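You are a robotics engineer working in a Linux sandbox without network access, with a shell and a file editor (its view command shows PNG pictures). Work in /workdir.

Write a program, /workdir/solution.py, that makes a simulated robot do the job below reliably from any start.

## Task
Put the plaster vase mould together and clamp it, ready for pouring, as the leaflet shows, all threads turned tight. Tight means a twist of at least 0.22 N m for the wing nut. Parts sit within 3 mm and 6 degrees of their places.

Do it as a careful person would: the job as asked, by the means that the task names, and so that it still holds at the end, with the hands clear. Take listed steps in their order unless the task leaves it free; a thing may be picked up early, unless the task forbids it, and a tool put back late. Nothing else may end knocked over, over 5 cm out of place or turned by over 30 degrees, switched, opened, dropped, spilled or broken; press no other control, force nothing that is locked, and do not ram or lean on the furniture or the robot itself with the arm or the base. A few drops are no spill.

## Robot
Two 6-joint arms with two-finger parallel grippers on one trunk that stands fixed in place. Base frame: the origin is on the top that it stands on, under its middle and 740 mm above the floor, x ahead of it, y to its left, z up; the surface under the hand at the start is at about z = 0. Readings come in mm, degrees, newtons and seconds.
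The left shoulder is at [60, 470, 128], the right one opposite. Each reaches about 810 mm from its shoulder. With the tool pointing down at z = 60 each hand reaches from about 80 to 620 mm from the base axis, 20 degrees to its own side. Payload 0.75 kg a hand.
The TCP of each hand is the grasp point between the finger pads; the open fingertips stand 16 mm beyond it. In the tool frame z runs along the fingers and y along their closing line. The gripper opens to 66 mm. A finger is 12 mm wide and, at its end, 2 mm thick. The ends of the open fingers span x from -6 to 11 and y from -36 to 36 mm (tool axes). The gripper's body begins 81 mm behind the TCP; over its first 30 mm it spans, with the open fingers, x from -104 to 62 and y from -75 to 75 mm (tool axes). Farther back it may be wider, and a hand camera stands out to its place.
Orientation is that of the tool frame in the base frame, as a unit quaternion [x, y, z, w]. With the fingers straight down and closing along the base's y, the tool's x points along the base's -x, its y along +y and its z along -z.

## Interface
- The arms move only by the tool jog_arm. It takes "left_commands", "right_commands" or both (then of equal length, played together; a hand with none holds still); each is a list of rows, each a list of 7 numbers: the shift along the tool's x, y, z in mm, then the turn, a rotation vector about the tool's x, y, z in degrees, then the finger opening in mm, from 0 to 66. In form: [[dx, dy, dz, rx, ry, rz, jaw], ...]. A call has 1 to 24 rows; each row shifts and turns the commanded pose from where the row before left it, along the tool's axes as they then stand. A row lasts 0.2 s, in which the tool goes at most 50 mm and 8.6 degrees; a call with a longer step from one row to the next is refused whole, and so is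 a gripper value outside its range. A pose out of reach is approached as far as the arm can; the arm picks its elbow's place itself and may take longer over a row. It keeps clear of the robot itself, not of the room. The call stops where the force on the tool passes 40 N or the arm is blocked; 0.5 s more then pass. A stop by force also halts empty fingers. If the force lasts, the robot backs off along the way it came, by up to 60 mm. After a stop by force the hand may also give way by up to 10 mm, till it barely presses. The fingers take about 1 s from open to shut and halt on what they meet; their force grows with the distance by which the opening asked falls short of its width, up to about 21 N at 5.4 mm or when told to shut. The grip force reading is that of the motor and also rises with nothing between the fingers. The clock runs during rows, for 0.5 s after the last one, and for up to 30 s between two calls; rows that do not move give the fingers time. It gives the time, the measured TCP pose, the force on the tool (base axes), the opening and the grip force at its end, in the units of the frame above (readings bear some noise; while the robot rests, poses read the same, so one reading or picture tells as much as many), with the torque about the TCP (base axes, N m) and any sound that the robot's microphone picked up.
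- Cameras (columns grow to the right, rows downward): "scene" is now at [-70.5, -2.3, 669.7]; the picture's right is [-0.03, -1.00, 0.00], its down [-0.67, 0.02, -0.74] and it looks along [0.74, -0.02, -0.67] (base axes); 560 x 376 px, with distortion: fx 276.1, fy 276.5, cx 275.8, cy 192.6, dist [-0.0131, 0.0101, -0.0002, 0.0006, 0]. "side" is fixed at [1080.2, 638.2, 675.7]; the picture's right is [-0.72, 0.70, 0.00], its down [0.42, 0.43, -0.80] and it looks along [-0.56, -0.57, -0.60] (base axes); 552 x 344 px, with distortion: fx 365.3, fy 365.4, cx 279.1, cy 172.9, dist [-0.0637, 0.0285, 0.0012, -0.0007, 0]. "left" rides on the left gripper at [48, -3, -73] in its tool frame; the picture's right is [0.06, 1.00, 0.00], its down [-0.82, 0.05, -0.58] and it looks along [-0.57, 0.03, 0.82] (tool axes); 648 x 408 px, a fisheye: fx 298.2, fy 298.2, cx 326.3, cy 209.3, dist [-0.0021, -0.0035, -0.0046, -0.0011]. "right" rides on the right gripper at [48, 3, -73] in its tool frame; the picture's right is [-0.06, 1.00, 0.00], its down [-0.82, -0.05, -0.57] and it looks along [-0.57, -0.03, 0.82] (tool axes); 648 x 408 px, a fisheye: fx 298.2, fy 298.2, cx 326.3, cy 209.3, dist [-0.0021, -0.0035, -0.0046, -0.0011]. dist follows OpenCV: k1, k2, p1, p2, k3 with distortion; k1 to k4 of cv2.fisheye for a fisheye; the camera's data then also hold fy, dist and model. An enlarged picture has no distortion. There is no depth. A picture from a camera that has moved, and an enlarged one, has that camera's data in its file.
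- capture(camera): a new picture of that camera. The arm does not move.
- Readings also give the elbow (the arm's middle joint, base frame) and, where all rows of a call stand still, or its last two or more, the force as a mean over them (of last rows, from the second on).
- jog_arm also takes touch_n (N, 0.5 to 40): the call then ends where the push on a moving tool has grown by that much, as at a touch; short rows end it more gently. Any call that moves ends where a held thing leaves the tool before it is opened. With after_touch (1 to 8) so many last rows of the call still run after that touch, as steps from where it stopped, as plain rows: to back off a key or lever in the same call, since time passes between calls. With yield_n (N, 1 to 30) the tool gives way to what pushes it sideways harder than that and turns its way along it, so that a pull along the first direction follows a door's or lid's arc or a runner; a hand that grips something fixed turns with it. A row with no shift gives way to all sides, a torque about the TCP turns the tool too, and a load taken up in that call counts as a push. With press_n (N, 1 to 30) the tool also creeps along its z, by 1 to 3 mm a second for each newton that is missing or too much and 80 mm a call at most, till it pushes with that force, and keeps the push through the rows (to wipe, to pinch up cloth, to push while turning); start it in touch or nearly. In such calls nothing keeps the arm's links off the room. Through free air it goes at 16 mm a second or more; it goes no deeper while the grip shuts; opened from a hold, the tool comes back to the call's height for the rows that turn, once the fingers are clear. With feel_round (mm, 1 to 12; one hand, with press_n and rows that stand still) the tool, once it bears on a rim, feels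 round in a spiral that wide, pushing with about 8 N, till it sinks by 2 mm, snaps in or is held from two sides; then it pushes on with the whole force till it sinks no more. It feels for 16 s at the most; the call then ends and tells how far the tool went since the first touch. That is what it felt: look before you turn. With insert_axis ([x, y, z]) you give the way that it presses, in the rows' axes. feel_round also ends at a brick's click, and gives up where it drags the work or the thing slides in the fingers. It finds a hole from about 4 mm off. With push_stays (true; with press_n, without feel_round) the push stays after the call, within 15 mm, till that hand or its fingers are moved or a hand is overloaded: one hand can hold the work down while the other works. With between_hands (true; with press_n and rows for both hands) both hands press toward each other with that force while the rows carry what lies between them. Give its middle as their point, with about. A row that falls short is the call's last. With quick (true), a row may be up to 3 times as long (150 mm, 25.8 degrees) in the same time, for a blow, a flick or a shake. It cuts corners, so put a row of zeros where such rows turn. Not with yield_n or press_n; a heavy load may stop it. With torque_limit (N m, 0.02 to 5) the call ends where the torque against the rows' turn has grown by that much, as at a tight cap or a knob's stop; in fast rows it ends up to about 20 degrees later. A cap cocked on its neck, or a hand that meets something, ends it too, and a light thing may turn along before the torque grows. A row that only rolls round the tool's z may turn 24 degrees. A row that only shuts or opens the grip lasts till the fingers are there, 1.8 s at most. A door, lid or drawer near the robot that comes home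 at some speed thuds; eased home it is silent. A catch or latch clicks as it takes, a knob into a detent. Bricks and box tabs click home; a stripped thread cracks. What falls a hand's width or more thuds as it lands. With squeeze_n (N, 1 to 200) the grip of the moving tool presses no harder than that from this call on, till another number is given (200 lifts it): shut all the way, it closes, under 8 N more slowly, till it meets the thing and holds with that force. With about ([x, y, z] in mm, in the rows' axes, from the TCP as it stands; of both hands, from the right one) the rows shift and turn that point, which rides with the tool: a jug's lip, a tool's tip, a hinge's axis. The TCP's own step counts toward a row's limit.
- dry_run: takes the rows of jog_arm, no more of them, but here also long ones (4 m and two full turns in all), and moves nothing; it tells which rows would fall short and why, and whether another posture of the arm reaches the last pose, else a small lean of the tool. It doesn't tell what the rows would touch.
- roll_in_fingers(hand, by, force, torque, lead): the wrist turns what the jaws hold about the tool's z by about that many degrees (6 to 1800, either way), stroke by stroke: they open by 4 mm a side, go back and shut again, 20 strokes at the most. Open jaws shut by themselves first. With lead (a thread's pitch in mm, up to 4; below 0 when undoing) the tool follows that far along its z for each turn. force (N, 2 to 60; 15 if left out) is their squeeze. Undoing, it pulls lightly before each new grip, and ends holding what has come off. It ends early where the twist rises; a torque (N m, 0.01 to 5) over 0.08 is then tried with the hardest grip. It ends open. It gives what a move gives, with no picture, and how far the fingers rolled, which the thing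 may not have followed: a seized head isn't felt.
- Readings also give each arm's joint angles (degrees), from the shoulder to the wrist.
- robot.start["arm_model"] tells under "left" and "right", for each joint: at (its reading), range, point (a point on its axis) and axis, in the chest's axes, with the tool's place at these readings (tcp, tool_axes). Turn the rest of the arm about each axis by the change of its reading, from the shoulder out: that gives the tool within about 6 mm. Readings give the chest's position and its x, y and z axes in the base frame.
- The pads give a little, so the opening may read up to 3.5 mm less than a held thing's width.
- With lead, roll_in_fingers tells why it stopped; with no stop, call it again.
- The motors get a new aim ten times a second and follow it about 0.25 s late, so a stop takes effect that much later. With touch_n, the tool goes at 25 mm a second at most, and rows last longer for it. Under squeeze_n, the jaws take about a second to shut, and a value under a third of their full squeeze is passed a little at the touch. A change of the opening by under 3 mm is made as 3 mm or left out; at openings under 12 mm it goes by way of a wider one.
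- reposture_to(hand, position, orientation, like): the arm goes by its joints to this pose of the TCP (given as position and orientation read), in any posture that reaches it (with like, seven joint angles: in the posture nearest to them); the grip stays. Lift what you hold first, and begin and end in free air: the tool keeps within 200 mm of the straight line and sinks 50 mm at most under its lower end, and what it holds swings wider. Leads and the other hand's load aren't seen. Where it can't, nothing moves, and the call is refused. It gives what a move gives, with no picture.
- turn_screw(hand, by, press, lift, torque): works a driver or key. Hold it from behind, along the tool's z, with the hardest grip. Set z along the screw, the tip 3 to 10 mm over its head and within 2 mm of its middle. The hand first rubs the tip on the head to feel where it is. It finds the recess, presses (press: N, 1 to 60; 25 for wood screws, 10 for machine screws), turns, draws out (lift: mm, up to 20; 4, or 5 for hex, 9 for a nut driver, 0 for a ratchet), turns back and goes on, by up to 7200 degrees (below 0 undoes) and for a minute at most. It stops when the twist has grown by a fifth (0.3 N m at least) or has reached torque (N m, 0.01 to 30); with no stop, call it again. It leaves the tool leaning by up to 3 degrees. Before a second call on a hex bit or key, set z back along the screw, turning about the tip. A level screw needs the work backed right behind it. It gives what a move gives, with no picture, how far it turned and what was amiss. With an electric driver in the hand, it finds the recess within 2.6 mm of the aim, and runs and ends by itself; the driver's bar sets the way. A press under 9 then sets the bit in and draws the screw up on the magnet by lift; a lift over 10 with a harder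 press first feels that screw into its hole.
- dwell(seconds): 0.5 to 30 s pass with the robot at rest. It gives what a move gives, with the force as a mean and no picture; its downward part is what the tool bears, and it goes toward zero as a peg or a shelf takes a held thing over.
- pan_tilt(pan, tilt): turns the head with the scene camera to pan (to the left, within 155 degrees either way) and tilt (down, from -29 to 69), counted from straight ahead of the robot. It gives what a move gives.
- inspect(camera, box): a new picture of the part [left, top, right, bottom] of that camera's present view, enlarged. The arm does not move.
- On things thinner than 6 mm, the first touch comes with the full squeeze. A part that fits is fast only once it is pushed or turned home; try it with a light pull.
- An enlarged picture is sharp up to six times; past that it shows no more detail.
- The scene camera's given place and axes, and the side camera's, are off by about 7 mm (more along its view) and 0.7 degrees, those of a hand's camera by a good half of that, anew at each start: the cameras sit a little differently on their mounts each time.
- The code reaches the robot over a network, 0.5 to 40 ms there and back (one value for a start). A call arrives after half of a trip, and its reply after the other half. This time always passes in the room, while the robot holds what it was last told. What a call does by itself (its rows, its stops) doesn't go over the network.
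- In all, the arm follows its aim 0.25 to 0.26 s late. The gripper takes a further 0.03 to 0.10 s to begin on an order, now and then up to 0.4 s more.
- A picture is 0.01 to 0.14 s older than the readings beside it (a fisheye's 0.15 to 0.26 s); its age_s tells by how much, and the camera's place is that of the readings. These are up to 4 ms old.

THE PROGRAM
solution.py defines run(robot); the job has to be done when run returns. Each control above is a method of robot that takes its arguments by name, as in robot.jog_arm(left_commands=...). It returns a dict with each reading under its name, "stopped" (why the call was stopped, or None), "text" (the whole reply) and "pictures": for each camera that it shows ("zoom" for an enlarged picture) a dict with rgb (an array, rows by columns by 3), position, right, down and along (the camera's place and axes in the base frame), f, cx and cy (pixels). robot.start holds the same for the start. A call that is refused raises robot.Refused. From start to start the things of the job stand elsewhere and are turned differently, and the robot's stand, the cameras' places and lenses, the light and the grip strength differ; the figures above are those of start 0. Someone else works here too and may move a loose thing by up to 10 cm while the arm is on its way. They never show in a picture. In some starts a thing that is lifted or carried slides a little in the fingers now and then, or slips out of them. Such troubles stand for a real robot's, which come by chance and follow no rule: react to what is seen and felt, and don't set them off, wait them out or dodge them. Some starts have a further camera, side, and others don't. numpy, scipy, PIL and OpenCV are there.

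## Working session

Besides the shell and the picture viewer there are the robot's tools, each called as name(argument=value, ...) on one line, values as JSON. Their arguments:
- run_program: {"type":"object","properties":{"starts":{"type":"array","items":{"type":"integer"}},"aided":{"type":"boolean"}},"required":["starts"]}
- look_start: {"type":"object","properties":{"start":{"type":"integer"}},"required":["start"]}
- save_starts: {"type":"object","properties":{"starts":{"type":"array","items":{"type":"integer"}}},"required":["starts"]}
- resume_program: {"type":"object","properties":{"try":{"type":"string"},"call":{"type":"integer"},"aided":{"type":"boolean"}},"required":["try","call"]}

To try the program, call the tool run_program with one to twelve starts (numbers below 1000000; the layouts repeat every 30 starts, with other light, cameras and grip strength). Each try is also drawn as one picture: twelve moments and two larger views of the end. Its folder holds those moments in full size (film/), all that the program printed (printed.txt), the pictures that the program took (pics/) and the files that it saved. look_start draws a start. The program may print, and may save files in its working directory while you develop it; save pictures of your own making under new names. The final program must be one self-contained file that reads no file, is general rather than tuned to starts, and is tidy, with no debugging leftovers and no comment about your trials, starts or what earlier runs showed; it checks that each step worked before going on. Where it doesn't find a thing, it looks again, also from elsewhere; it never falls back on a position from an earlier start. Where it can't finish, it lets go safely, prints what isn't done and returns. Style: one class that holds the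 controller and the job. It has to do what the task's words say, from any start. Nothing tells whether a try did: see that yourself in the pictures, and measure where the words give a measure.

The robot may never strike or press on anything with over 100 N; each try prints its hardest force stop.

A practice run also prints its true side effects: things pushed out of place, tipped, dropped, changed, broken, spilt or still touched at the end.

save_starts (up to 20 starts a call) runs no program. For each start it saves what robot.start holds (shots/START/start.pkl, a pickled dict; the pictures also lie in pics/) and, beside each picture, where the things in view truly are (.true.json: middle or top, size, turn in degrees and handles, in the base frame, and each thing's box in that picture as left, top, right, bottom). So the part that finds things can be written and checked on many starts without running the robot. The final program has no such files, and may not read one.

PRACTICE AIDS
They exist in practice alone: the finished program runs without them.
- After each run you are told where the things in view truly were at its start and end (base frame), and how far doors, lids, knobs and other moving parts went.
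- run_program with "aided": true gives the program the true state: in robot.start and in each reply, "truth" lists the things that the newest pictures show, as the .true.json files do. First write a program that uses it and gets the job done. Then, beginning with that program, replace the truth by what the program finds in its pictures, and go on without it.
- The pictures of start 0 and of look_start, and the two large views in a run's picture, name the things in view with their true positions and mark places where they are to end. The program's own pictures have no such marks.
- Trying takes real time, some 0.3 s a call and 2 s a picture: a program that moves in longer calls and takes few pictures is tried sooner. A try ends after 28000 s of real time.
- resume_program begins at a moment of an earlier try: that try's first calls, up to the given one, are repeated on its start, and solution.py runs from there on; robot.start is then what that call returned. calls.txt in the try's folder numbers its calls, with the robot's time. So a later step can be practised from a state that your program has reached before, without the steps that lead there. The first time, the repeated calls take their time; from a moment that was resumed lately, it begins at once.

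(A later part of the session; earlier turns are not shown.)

```bash
cd /workdir && wc -l src/*.py dev/*.py && cat src/00_head.py src/10_geom.py src/20_mesh.py src/25_models.py
```

```text
    13 src/00_head.py
    77 src/10_geom.py
    61 src/20_mesh.py
   106 src/25_models.py
    94 src/30_arm.py
   210 src/40_vision.py
   174 src/45_find.py
   128 src/50_room.py
    71 src/52_grips.py
   192 src/55_plan.py
    53 src/57_calibration.py
   315 src/60_job.py
   224 src/62_handle.py
   105 src/64_steps.py
     4 src/70_run.py
    98 dev/base.py
    23 dev/cal_base.py
    21 dev/cal_base2.py
    45 dev/cal_finger.py
    61 dev/cal_parts.py
    47 dev/ex.py
    39 dev/full.py
    10 dev/g.py
    57 dev/kin.py
    22 dev/t1.py
    14 dev/t10.py
    21 dev/t11.py
    29 dev/t12.py
    12 dev/t13.py
     5 dev/t14.py
    43 dev/t2.py
    35 dev/t3.py
    23 dev/t4.py
     9 dev/t5.py
     4 dev/t6.py
    16 dev/t7.py
    22 dev/t8.py
    12 dev/t9.py
    37 dev/test_find.py
    37 dev/test_plan.py
  2569 total
"""Puts the plaster vase mould together and clamps it, as the leaflet shows."""
from types import SimpleNamespace as Record

import cv2
import numpy as np
from numpy import radians as rad
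from numpy.linalg import norm
from scipy.spatial import ConvexHull
from scipy.spatial.transform import Rotation

UP = np.array([0.0, 0.0, 1.0])


# ---------------------------------------------------------------- frames (mm, radians, 4 x 4 poses)

def rot(axis, angle):
    """Rotation matrix about an axis, given as 'x', 'y', 'z' or a unit vector."""
    if isinstance(axis, str):
        axis = np.eye(3)["xyz".index(axis)]
    return cv2.Rodrigues(np.asarray(axis, float) * angle)[0]


def pose(R=None, p=(0, 0, 0)):
    T = np.eye(4)
    T[:3, 3] = p
    if R is not None:
        T[:3, :3] = R
    return T


def inv(T):
    return pose(T[:3, :3].T, -T[:3, :3].T @ T[:3, 3])


def apply(T, points):
    return np.asarray(points, float) @ T[:3, :3].T + T[:3, 3]


def unit(v):
    return v / np.maximum(norm(v, axis=-1, keepdims=True), 1e-9)


def rotvec(R):
    return Rotation.from_matrix(R).as_rotvec()


def nudged(T, d):
    """T shifted by d[:3] and turned about its own origin by d[3:], both in the outer axes."""
    return pose(cv2.Rodrigues(np.asarray(d[3:], float))[0] @ T[:3, :3], T[:3, 3] + d[:3])


def offset(T, origin):
    """The nudge that takes origin to T."""
    return np.r_[T[:3, 3] - origin[:3, 3], rotvec(T[:3, :3] @ origin[:3, :3].T)]


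def shifted(T, shift):
    return pose(T[:3, :3], T[:3, 3] + shift)


def raised(T, height):
    return shifted(T, UP * height)


def yawed(angle, p=(0, 0, 0)):
    return pose(rot("z", angle), p)


def yaw_of(T):
    return np.arctan2(T[1, 0], T[0, 0])


def lean_of(T):
    """Angle between the pose's z and the vertical."""
    return np.arccos(np.clip(T[2, 2], -1, 1))


def wrapped(angle, period=2 * np.pi):
    return (angle + period / 2) % period - period / 2



def between(first, last, part):
    return nudged(first, part * offset(last, first))


def steps_between(first, last, stride, turn):
    """How many steps of at most stride (mm) and turn (degrees) lead from one pose to another."""
    d = offset(last, first)
    return int(max(norm(d[:3]) / stride, norm(d[3:]) / rad(turn))) + 1

# ---------------------------------------------------------------- meshes

def loft(rings, caps=True):
    """Triangles that join equally long, anticlockwise rings of points, from the bottom up."""
    rings = np.asarray(rings, float)
    count, n = rings.shape[:2]
    faces = []
    for k in range(count - 1):
        for i in range(n):
            a, b = k * n + i, k * n + (i + 1) % n
            faces += [(a, b, b + n), (a, b + n, a + n)]
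    for i in range(n // 2 - 1 if caps else 0):
        j, top = n - 1 - i, (count - 1) * n
        faces += [(i, j, i + 1), (i + 1, j, j - 1), (top + i, top + i + 1, top + j), (top + i + 1, top + j - 1, top + j)]
    return rings.reshape(-1, 3), np.array(faces)


def arc(radius, z, angles):
    return np.c_[radius * np.cos(angles), radius * np.sin(angles), np.full(len(angles), z)]


def lathe(profile, n=32, at=(0, 0, 0), caps=True):
    """Body of revolution from (radius, z) pairs."""
    angles = np.arange(n) * 2 * np.pi / n
    return loft([arc(r, z, angles) + at for r, z in profile], caps)


def prism(outline, bottom, top):
    return loft([[(x, y, z) for x, y in outline] for z in (bottom, top)])


def block(low, high):
    return prism([(low[0], low[1]), (high[0], low[1]), (high[0], high[1]), (low[0], high[1])], low[2], high[2])


def placed(T, piece):
    return apply(T, piece[0]), piece[1]


def mesh(*pieces, plain=()):
    """Joins pieces to a mesh that knows its edges. Pieces in plain hide things but give no edges to fit."""
    every = [*pieces, *plain]
    starts = np.cumsum([0] + [len(points) for points, _ in every])
    points = np.vstack([points for points, _ in every])
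    faces = np.vstack([faces + start for (_, faces), start in zip(every, starts)])
    corners = points[faces]
    normals = unit(np.cross(corners[:, 1] - corners[:, 0], corners[:, 2] - corners[:, 0]))
    beside = {}
    for k, face in enumerate(faces.tolist()):
        for a, b in zip(face, face[1:] + face[:1]):
            if a < starts[len(pieces)]:
                beside.setdefault((min(a, b), max(a, b)), []).append(k)
    edges = np.array(list(beside), int).reshape(-1, 2)
    pairs = np.array([(k[0], k[-1]) for k in beside.values()], int).reshape(-1, 2)
    bend = np.sum(normals[pairs[:, 0]] * normals[pairs[:, 1]], axis=1)
    sharp = (bend < np.cos(rad(35))) | (pairs[:, 0] == pairs[:, 1])
    middle = (points.min(0) + points.max(0)) / 2
    return Record(points=points, faces=faces, normals=normals, edges=edges, pairs=pairs, sharp=sharp,
                  middle=middle, radius=norm(points - middle, axis=1).max())



# ---------------------------------------------------------------- the things (each with its origin on the mould's axis, z up)

BOARD_TOP, BOARD_HALF = 12.0, np.array([165.0, 420.0])
ROD_X, ROD_RADIUS, ROD_SHOULDER, ROD_TOP = 78.0, 6.8, 115.8, 138.2
DISC_TOP, SIDE_HEIGHT, LEDGE, COLLAR_HEIGHT, YOKE_HEIGHT = 28.2, 70.0, 32.0, 18.0, 10.0


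def opening_at(x, y, z, radius, facing=1):
    """The rim of a hole in a level face."""
    return lathe([(radius + 0.1, z + 0.04 * facing), (radius, z + 0.05 * facing)][::facing], 16, (x, y, 0), caps=False)


def tube(inner, outer, height):
    return lathe([(inner, 0), (outer, 0), (outer, height), (inner, height), (inner, 0)], 40, caps=False)


def base_mesh():
    studs = [lathe([(5.35, DISC_TOP), (4.55, DISC_TOP + 2.6), (3, DISC_TOP + 5.6)], 10, (*at[:2], 0))
             for at in arc(39, 0, rad([90 * k + s for k in range(4) for s in (-22, 22)]))]
    rods = [lathe(profile, 12, (x, 0, 0)) for x in (-ROD_X, ROD_X) for profile in
            ([(ROD_RADIUS, 8.7), (ROD_RADIUS, ROD_SHOULDER)], [(3.85, ROD_SHOULDER), (3.85, ROD_TOP - 1.2), (3.2, ROD_TOP)])]
    disc = lathe([(51, 8.7), (51, DISC_TOP - 1.7), (49.8, DISC_TOP)], 40)
    return mesh(block((-99.8, -64.8, 2.9), (99.8, 64.8, 8.7)), disc, lathe([(13.2, DISC_TOP + 1), (13.2, DISC_TOP + 2.6)], 20), *studs, *rods)


def side_mesh():
    across = np.linspace(-1, 1, 11)
    profile = ((0, 51, 21.2), (24, 51, 26.7), (LEDGE, 51, 27.4), (LEDGE + 0.01, 48, 27.4), (44, 48, 26),
               (67, 48, 22.3), (SIDE_HEIGHT, 46.1, 22.7))
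    rings = [np.vstack([arc(outer, z, across * (np.pi / 4 - 0.34 / outer)), arc(inner, z, across * (0.34 / inner - np.pi / 4))])
             for z, outer, inner in profile]
    return mesh(loft(rings), lathe([(5.3, SIDE_HEIGHT), (3.2, SIDE_HEIGHT + 6)], 12, (35, 0, 0)),
                *[opening_at(36.5, y, 0, 6.2, -1) for y in (-14.5, 14.5)])


def nut_mesh():
    wing = prism([(8.5, 3.35), (18.7, 8), (20.6, 20.6), (13, 21.7), (6, 10.8), (7.2, 7.1)], -1.66, 1.66)
    return mesh(lathe([(8.5, 0), (8.5, 11)], 20), opening_at(0, 0, 11, 4.3), opening_at(0, 0, 0, 4.3, -1),
                *[placed(pose(rot("z", a) @ rot("x", np.pi / 2)), wing) for a in (0, np.pi)])


def yoke_mesh():
    outline = [(-95, -14), (-87, -22), (87, -22), (95, -14), (95, 14), (87, 22), (-87, 22), (-95, 14)]
    return mesh(prism(outline, 0, YOKE_HEIGHT),
                *[opening_at(x, 0, YOKE_HEIGHT, r) for x, r in ((0, 11.8), (-ROD_X, 4.75), (ROD_X, 4.75))])


def fingers_mesh(opening):
    """The ends of the two fingers in the tool frame."""
    sections = ((-30, -18.07, 17.59, 4.62, 3.0, 22.55), (16, -1.26, 8.65, -0.1, -0.1, 1.53))
    body = mesh(*[loft([[(x, s * (opening / 2 + y), z) for x, y in ((low, a), (high, b), (high, out), (low, out))[::s]]
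                        for z, low, high, a, b, out in sections]) for s in (1, -1)])
    real = body.points[body.edges][:, :, 2].max(1) > 0
    body.edges, body.pairs, body.sharp = body.edges[real], body.pairs[real], False
    return body


MESH = {
    "base": base_mesh(),
    "side": side_mesh(),
    "hoop": mesh(tube(48.8, 52, 16), block((-6.25, 51.5, 0), (6.25, 69, 16)), block((-6.25, -69, 0), (6.25, -51.5, 16))),
    "collar": mesh(tube(20.6, 47, COLLAR_HEIGHT), *[placed(yawed(rad(a)), block((47, -2, 0), (48.8, 2, COLLAR_HEIGHT))) for a in range(0, 360, 90)]),
    "yoke": yoke_mesh(),
    "nut": nut_mesh(),
    "funnel": mesh(lathe([(7.35, 0), (11, 0), (11, 18), (16.5, 18), (27, 39.4), (27, 54), (24, 54), (24, 44), (22.5, 37.5),
                          (9.5, 21), (7.35, 15), (7.35, 0)], 28, caps=False)),
    "board": mesh(block((*-BOARD_HALF, BOARD_TOP - 0.1), (*BOARD_HALF, BOARD_TOP))),
    "fittings": mesh(block((-64, 321, BOARD_TOP), (-16, 369, 32)), opening_at(-40, 345, 32, 11.8),
                     *[lathe([(3, BOARD_TOP), (3, 18)], 8, (-50, y, 0)) for y in (180, 255)],
                     *[block((-151, y - 5, BOARD_TOP), (-99, y + 5, 24)) for y in (215, 325)]),
    "leaflet": mesh(loft([[(x, -210, z), (x, 210, z), (x - 3.5, 210, z - 2), (x - 3.5, -210, z - 2)]
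                          for x, z in ((96.5, 3), (-54.5, 265))])),
}
COUNT = {"base": 1, "funnel": 1, "hoop": 1, "yoke": 1, "collar": 1, "side": 4, "nut": 2}

# For each part: the height and the turns at which it sits in the mould, and the lift that takes it over what is there.
COLLAR_SEAT = DISC_TOP + SIDE_HEIGHT
YOKE_SEAT = COLLAR_SEAT + COLLAR_HEIGHT
SEAT = {"side": (DISC_TOP, range(0, 360, 90), 85), "hoop": (DISC_TOP + LEDGE, (0, 180), 95),
        "collar": (COLLAR_SEAT, range(0, 360, 90), 50), "yoke": (YOKE_SEAT, (0, 180), 35),
        "nut": (ROD_TOP - 4, (0, 90, 180, 270), 19), "funnel": (YOKE_SEAT - 8, range(0, 360, 30), 45)}
TRAIL = 180.0
# The way into a seat, in the seat's axes: where the part is checked, and where it starts straight down.
APPROACH = {"side": ((10, 0, 18), (2, 0, 8)), "hoop": ((0, 0, 50), (0, 0, 41)), "collar": ((0, 0, 18), (0, 0, 9)),
            "yoke": ((0, 0, 35), (0, 0, 28)), "nut": ((0, 0, 14), (0, 0, 7)), "funnel": ((0, 0, 30), (0, 0, 22))}

# The turn about its own axis after which a thing looks the same, and the ways in which it can lie.
PERIOD = {"base": 180, "side": 360, "hoop": 180, "collar": 90, "yoke": 180, "nut": 180, "funnel": 0}
UPRIGHT, OVERTURNED = np.eye(3), rot("x", np.pi)
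RESTS = {
    "base": [UPRIGHT], "hoop": [UPRIGHT], "collar": [UPRIGHT], "yoke": [UPRIGHT, rot("x", np.pi / 2)],
    "side": [UPRIGHT] + [rot("y", np.pi / 2) @ rot("z", rad(a)) for a in (180, 0, 45, -45)],
    "nut": [UPRIGHT, OVERTURNED] + [rot("x", rad(a)) @ rot("z", rad(b)) for a, b in ((70, 0), (90, -15), (90, 15), (120, 0))],
    "funnel": [UPRIGHT, OVERTURNED, rot("y", rad(90)), rot("y", rad(70))],
}

# Colours against the board's grey: ranges of log(red / green), log(green / blue) and log(green).
PLASTER = ((-0.08, 0.1), (-0.08, 0.12), (0.36, 9))
TINT = {
    "base": ((-9, -0.05), (-9, -0.06), (-1.2, 0.2)), "side": PLASTER, "collar": PLASTER, "leaflet": PLASTER,
    "board": ((-9, 0.08), (-9, 0.1), (-0.55, 0.36)),
    "hoop": ((0.6, 9), (-0.2, 0.3), (-9, 9)), "yoke": ((0.21, 0.36), (0.15, 0.33), (-0.6, -0.1)),
    "funnel": ((0.1, 0.6), (1.05, 9), (-9, 9)), "nut": ((0.08, 0.36), (0.45, 1.05), (-9, 9)),
}
```

```bash
cd /workdir && cat src/30_arm.py src/40_vision.py
```

```text
# ---------------------------------------------------------------- the arms' kinematics

HANDS = ("left", "right")
SHOULDER = {"left": np.array([59.9, 469.9, 128.0]), "right": np.array([59.9, -470.1, 128.0])}
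UPPER_ARM, FOREARM, WRIST = np.array([59.55, 0.0, 300.0]), 300.0, 199.7
JOINT_SIGNS = {"left": np.array([-1, 1, 1, -1, 1, -1]), "right": np.ones(6)}
DOWNWARD = np.diag([-1.0, 1.0, -1.0])
JOINT_LOW, JOINT_HIGH, FULL_SPAN = rad([-165, -95, 8, -165, 16, -165]), rad([165, 68, 170, 165, 123, 165]), 596.0


def turns(axis, angles):
    """Poses that turn about the axis 0, 1 or 2 by an array of angles."""
    angles = np.asarray(angles, float)
    T = np.tile(np.eye(4), (*angles.shape, 1, 1))
    i, j = (axis + 1) % 3, (axis + 2) % 3
    T[..., i, i] = T[..., j, j] = np.cos(angles)
    T[..., j, i], T[..., i, j] = np.sin(angles), -np.sin(angles)
    return T


def links(hand, q):
    """Poses of the elbow, the wrist and the tool at the joint angles q."""
    elbow = pose(None, SHOULDER[hand]) @ turns(2, q[0]) @ turns(1, q[1]) @ pose(None, UPPER_ARM)
    wrist = elbow @ turns(1, q[2] - np.pi / 2) @ pose(None, (FOREARM, 0, 0))
    tool = wrist @ turns(0, q[3]) @ turns(1, q[4]) @ turns(0, q[5]) @ pose(None, (WRIST, 0, 0)) @ turns(1, np.pi / 2)
    return elbow, wrist, tool


def tool_at(hand, q):
    return links(hand, q)[2]


def joints_for(hand, T):
    """Joint angles for one tool pose or an array of them, with the arm stretched where it is too short."""
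    wrist = T[..., :3, 3] - T[..., :3, 2] * WRIST - SHOULDER[hand]
    upper, bend = norm(UPPER_ARM), np.arctan2(UPPER_ARM[0], UPPER_ARM[2])
    span = np.clip(norm(wrist, axis=-1), 30, upper + FOREARM - 1e-6)
    waist = np.arctan2(wrist[..., 1], wrist[..., 0])
    shoulder = (np.arctan2(norm(wrist[..., :2], axis=-1), wrist[..., 2]) - bend
                - np.arccos((upper ** 2 + span ** 2 - FOREARM ** 2) / (2 * upper * span)))
    elbow = np.pi + bend - np.arccos((upper ** 2 + FOREARM ** 2 - span ** 2) / (2 * upper * FOREARM))
    M = turns(1, np.pi / 2 - shoulder - elbow) @ turns(2, -waist) @ T @ turns(1, -np.pi / 2)
    return np.stack([waist, shoulder, elbow, np.arctan2(M[..., 1, 0], -M[..., 2, 0]),
                     np.arccos(np.clip(M[..., 0, 0], -1, 1)), np.arctan2(M[..., 0, 1], M[..., 0, 2])], axis=-1)


def pointing(hand, p, roll=0.0, tilt=0.0):
    """A tool pose at p, tilted away from the shoulder; at no roll the camera is on the shoulder's side."""
    away = np.arctan2(*(p - SHOULDER[hand])[1::-1])
    return pose(rot("z", away) @ rot("y", -tilt) @ DOWNWARD @ rot("z", roll), p)


def read_joints(reading, hand):
    """Joint angles from a reading: the orientation from its joints, the place from its finer TCP position."""
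    q = rad(np.delete(reading[hand + "_joint angles"], 2)) * JOINT_SIGNS[hand]
    return joints_for(hand, pose(tool_at(hand, q)[:3, :3], reading[hand + "_position"]))


def true_links(arm, q):
    """Where the elbow, the wrist and the tool of a calibrated arm truly are when its joints read q."""
    return [arm.stand @ T for T in links(arm.hand, (q + arm.zeros).T)]


def true_joints(arm, T):
    return joints_for(arm.hand, inv(arm.stand) @ T) - arm.zeros


def span_of(arm, T):
    """Distance from the shoulder to the wrist."""
    return norm(T[..., :3, 3] - WRIST * T[..., :3, 2] - apply(arm.stand, SHOULDER[arm.hand]), axis=-1)


def within_reach(arm, T):
    """Tool poses, leant about their own points as far as the arm's length asks."""
    out = T[..., :3, 3] - apply(arm.stand, SHOULDER[arm.hand])
    far, ahead = norm(out, axis=-1, keepdims=True), T[..., :3, 2]
    most = np.arccos(np.clip((far ** 2 + WRIST ** 2 - (FULL_SPAN - 0.5) ** 2) / (2 * far * WRIST), -1, 1))
    excess = np.arccos(np.clip(np.sum(ahead * out / far, axis=-1, keepdims=True), -1, 1)) - most
    leant = T.copy()
    leant[..., :3, :3] = Rotation.from_rotvec(unit(np.cross(ahead, out)) * np.maximum(excess, 0)).as_matrix() @ T[..., :3, :3]
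    return leant


def backed(T, distance):
    """A tool pose drawn back along its fingers."""
    return T @ pose(None, (0, 0, -distance))


def sag(hand, q):
    """How far the soft joints come to rest from their command under the arm's weight."""
    _, wrist, tool = (norm(T[:2, 3] - SHOULDER[hand][:2]) for T in links(hand, q))
    return rad([0, 0.1 + 0.002 * tool, 0.5, 0, 0.002 * (tool - wrist), 0])

# ---------------------------------------------------------------- pictures

def view_of(picture):
    """An enlarged picture with its camera, whose pose takes camera axes to the base frame."""
    u, _, v = np.linalg.svd(np.c_[picture["right"], picture["down"], picture["along"]])
    rgb = cv2.GaussianBlur(np.asarray(picture["rgb"], np.float32), (0, 0), 0.8)
    size = np.array(rgb.shape[1::-1])
    return Record(pose=pose(u @ v, picture["position"]), rgb=rgb, size=size, frame=np.array([(0, 0), size - 1]),
                  f=np.array([picture["f"], picture.get("fy", picture["f"])]), centre=np.array([picture["cx"], picture["cy"]]),
                  blockers=[], edges={})


def stitched(tiles):
    """One picture from enlarged pictures that were taken from the same place."""
    f = tiles[0]["f"]
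    corners = np.array([(np.array([[0, 0], tile["rgb"].shape[1::-1]]) - 0.5 - (tile["cx"], tile["cy"])) * f / tile["f"]
                        for tile in tiles])
    centre = -0.5 - corners[:, 0].min(0)
    size = tuple((corners[:, 1].max(0) + centre).astype(int).tolist())
    total, weight = 0, 1e-6
    for tile in tiles:
        k = f / tile["f"]
        warp = np.array([[k, 0, centre[0] - k * tile["cx"]], [0, k, centre[1] - k * tile["cy"]]])
        ramp = np.minimum.outer(*[np.minimum(np.arange(n) + 0.1, np.arange(n)[::-1] + 0.1) for n in tile["rgb"].shape[:2]])
        ramp = cv2.warpAffine(ramp.astype(np.float32), warp, size)[..., None]
        total = total + ramp * cv2.warpAffine(tile["rgb"], warp, size, flags=cv2.INTER_CUBIC, borderMode=cv2.BORDER_REPLICATE)
        weight = weight + ramp
    return {**tiles[0], "rgb": total / weight, "cx": centre[0], "cy": centre[1]}


def project(view, points):
    """Pixels of points in the base frame."""
    p = (points - view.pose[:3, 3]) @ view.pose[:3, :3]
    return p[..., :2] / np.maximum(p[..., 2:], 1.0) * view.f + view.centre


def on_plane(view, pixels, z):
    """Where the rays through pixels meet the height z."""
    flat = (np.asarray(pixels, float) - view.centre) / view.f
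    rays = np.concatenate([flat, np.ones_like(flat[..., :1])], axis=-1) @ view.pose[:3, :3].T
    return view.pose[:3, 3] + rays * (z - view.pose[2, 3]) / np.minimum(rays[..., 2:], -1e-3)


def in_view(view, pixels, margin=2):
    low, high = np.maximum(view.frame[0], 0), np.minimum(view.frame[1], view.size - 1)
    return np.all((pixels >= low + margin) & (pixels <= high - margin), axis=-1)


def sample(image, pixels):
    """Bilinear values of an image at a two-dimensional array of pixels."""
    return cv2.remap(image, pixels.astype(np.float32), None, cv2.INTER_LINEAR, borderMode=cv2.BORDER_REPLICATE)


def hidden(eye, points, bodies, slack=1.0):
    """Which points are hidden from the eye by bodies, a list of (mesh, pose)."""
    rays = points - eye
    reach = norm(rays, axis=1)
    rays = (rays / reach[:, None]).astype(np.float32)
    result = np.zeros(len(points), bool)
    for body, T in bodies:
        middle = apply(T, body.middle) - eye
        near = np.flatnonzero(~result & (norm(np.cross(rays, middle), axis=1) < body.radius))
        if not len(near):
            continue
        corners = (apply(T, body.points) - eye)[body.faces]
        normals = body.normals @ T[:3, :3].T
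        height = np.sum(normals * corners[:, 0], axis=1)
        front = height < 0
        corners, normals, height = corners[front], normals[front], height[front]
        inside = np.ones((len(near), len(corners)), bool)
        for i in range(3):
            inside &= rays[near] @ np.cross(corners[:, i], corners[:, i - 2]).T.astype(np.float32) <= 0
        ray, face = np.nonzero(inside)
        depth = height[face] / np.minimum(np.sum(rays[near[ray]] * normals[face], axis=1), -1e-9)
        result[near[ray[depth < reach[near[ray]] - slack]]] = True
    return result


def edge_points(view, body, T, others=(), count=260):
    """Evenly spread points on the edges that show: (points, their edges' directions, whether on the outline)."""
    eye = view.pose[:3, 3]
    facing = np.sum(body.normals * (apply(inv(T), eye) - body.points[body.faces[:, 0]]), axis=1) > 0
    a, b = facing[body.pairs].T
    chosen = np.flatnonzero((a != b) | (body.sharp & a))
    ends = body.points[body.edges[chosen]]
    pixels = np.clip(project(view, apply(T, ends)), -0.3 * view.size, 1.3 * view.size)
    run = np.r_[0, np.cumsum(norm(pixels[:, 1] - pixels[:, 0], axis=1) + 1e-6)]
    spots = np.arange(0.5, count) * run[-1] / count
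    k = np.searchsorted(run, spots) - 1
    part = ((spots - run[k]) / (run[k + 1] - run[k]))[:, None]
    points = ends[k, 0] * (1 - part) + ends[k, 1] * part
    along = unit(ends[k, 1] - ends[k, 0])
    world = apply(T, points)
    keep = in_view(view, project(view, world), 4) & (apply(inv(view.pose), world)[:, 2] > 10)
    keep[keep] = ~hidden(eye, world[keep], [(body, T), *others, *view.blockers], 2.5)
    return Record(points=points[keep], along=along[keep], outline=(a != b)[chosen][k][keep],
                  edge=chosen[k][keep], part=part[keep], share=keep.mean())


def edge_frames(view, T, found):
    """Pixels of edge points and the unit normals of their edges in the picture."""
    pixels = project(view, apply(T, found.points))
    tangents = unit(project(view, apply(T, found.points + 0.2 * found.along)) - pixels)
    return pixels, np.c_[-tangents[:, 1], tangents[:, 0]]


def nearest_steps(view, pixels, normals, span):
    """For each pixel: the distance along its normal to the likeliest step in colour, and a weight for it."""
    steps = np.arange(-span - 2, span + 3)
    line = pixels[:, None] + steps[None, :, None] * normals[:, None]
    side = np.c_[normals[:, 1], -normals[:, 0]][:, None]
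    profile = sum(sample(view.rgb, line + k * side) for k in (-2, -1, 0, 1, 2)) / 5
    slope = norm(profile[:, 2:] - profile[:, :-2], axis=2)
    left, mid, right = slope[:, :-2], slope[:, 1:-1], slope[:, 2:]
    strength = np.where((mid >= left) & (mid > right), mid / (profile[:, 2:-2].mean(2) + 20), 0)
    merit = strength / (strength + 0.15) * np.exp(-(steps[2:-2] / span) ** 2)
    best = (np.arange(len(pixels)), merit.argmax(1))
    fine = 0.5 * (left - right)[best] / np.minimum((left - 2 * mid + right)[best], -1e-6)
    return steps[2:-2][best[1]] + np.clip(fine, -0.5, 0.5), np.clip((strength[best] - 0.02) / 0.1, 0, 1)


def pixel_motion(view, T, points, normals):
    """How far each edge point moves along its normal for each component of a nudge of T."""
    world = apply(T, points)
    here = project(view, world)
    pull = np.stack([np.sum((project(view, world + 0.1 * e) - here) * normals, axis=1) / 0.1 for e in np.eye(3)], 1)
    return np.c_[pull, np.cross(world - T[:3, 3], pull)]


def fit(views, body, T, spread, others=(), spans=(12, 8, 5, 3, 2), prior=None, count=260):
    """Moves the pose T until the body's edges lie on those in the views.

    spread is how far (mm, radians) the six parts of a nudge may be expected to take the pose from prior.
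    Gives the pose, the share of visible edge that was matched, and the share of edge that is visible.
    """
    prior = T if prior is None else prior
    stiffness = np.diag(1 / np.asarray(spread, float) ** 2)
    result = Record(pose=T, score=0.0, share=0.0, certainty=stiffness)
    for span in spans:
        rows, gaps, weights, shares = [], [], [], []
        for view in views:
            found = edge_points(view, body, T, others, count)
            if len(found.points) > 8:
                pixels, normals = edge_frames(view, T, found)
                gap, weight = nearest_steps(view, pixels, normals, span)
                rows.append(pixel_motion(view, T, found.points, normals))
                gaps.append(gap)
                weights.append(weight)
                shares.append(found.share)
        if not rows:
            return Record(pose=T, score=0.0, share=0.0, certainty=stiffness)
        J, gap, weight = np.vstack(rows), np.concatenate(gaps), np.concatenate(weights)
        step, away = np.zeros(6), offset(T, prior)
        for scale in np.geomspace(span, max(span / 4, 0.7), 6):
            w = weight / (1 + ((gap - J @ step) / scale) ** 2) ** 2 / (3 * max(scale, 1.0) ** 2) * 260 / count
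            certainty = J.T @ (J * w[:, None]) + stiffness
            step = np.linalg.solve(certainty, J.T @ (w * gap) - stiffness @ away)
        T = nudged(T, step)
        score = np.mean(np.sqrt(weight) * np.exp(-((gap - J @ step) / 1.5) ** 2))
        result = Record(pose=T, score=score, share=max(shares), certainty=certainty)
    return result


def edge_maps(view, blur):
    """For eight directions of the normal: how near each pixel lies to an edge that runs that way."""
    if blur not in view.edges:
        gx, gy = (cv2.Sobel(np.log(np.maximum(view.rgb, 0) + 20), cv2.CV_32F, *d, scale=0.25) for d in ((1, 0), (0, 1)))
        xx, yy, xy = (gx * gx).sum(2), (gy * gy).sum(2), (gx * gy).sum(2)
        strength = np.clip((np.sqrt(xx + yy) - 0.04) / 0.15, 0, 1)
        angle = 0.5 * np.arctan2(2 * xy, xx - yy)
        disc = cv2.getStructuringElement(cv2.MORPH_ELLIPSE, (blur | 1, blur | 1))
        maps = []
        for k in range(8):
            spread = cv2.GaussianBlur(cv2.dilate(strength * np.cos(angle - k * np.pi / 8) ** 8, disc), (0, 0), blur / 2)
            maps.append(spread - 0.6 * cv2.blur(spread, (8 * blur, 8 * blur)))
        view.edges[blur] = np.array(maps)
    return view.edges[blur]


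def slide(view, body, guesses, reach, others=(), keep=4, blur=5):
    """Slides each guessed pose level over the view by up to reach (mm); the best placings, best first."""
    maps, results = edge_maps(view, blur), []
    for T in guesses:
        found = edge_points(view, body, T, others, 140)
        if len(found.points) < 20:
            continue
        pixels, normals = edge_frames(view, T, found)
        bins = np.round(np.arctan2(normals[:, 1], normals[:, 0]) * 8 / np.pi).astype(int) % 8
        world = apply(T, found.points)
        motion = np.stack([project(view, world + e) - pixels for e in np.eye(3)[:2]], 1)
        pitch = max(0.7 * blur / norm(motion, axis=2).mean(), reach / 22)
        grid = np.mgrid[-reach:reach + 1e-3:pitch, -reach:reach + 1e-3:pitch].reshape(2, -1).T
        grid = grid[norm(grid, axis=1) <= reach * 1.05]
        spots = np.clip(pixels[:, None] + grid @ motion, 0, view.size - 1).round().astype(int)
        score = maps[bins[:, None], spots[..., 1], spots[..., 0]].mean(0)
        results.append((score.max(), shifted(T, [*grid[score.argmax()], 0])))
    results.sort(key=lambda r: -r[0])
    return [T for _, T in results[:keep]]



def silhouette(view, body, T):
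    """Mask of the pixels that a body covers."""
    mask = np.zeros(view.rgb.shape[:2], np.uint8)
    points = apply(T, body.points)
    ahead = (apply(inv(view.pose), points)[:, 2] > 5)[body.faces].all(1)
    for corners in (np.clip(project(view, points), -2e4, 2e4) * 8).astype(np.int32)[body.faces[ahead]]:
        cv2.fillConvexPoly(mask, corners, 1, shift=3)
    return mask
```

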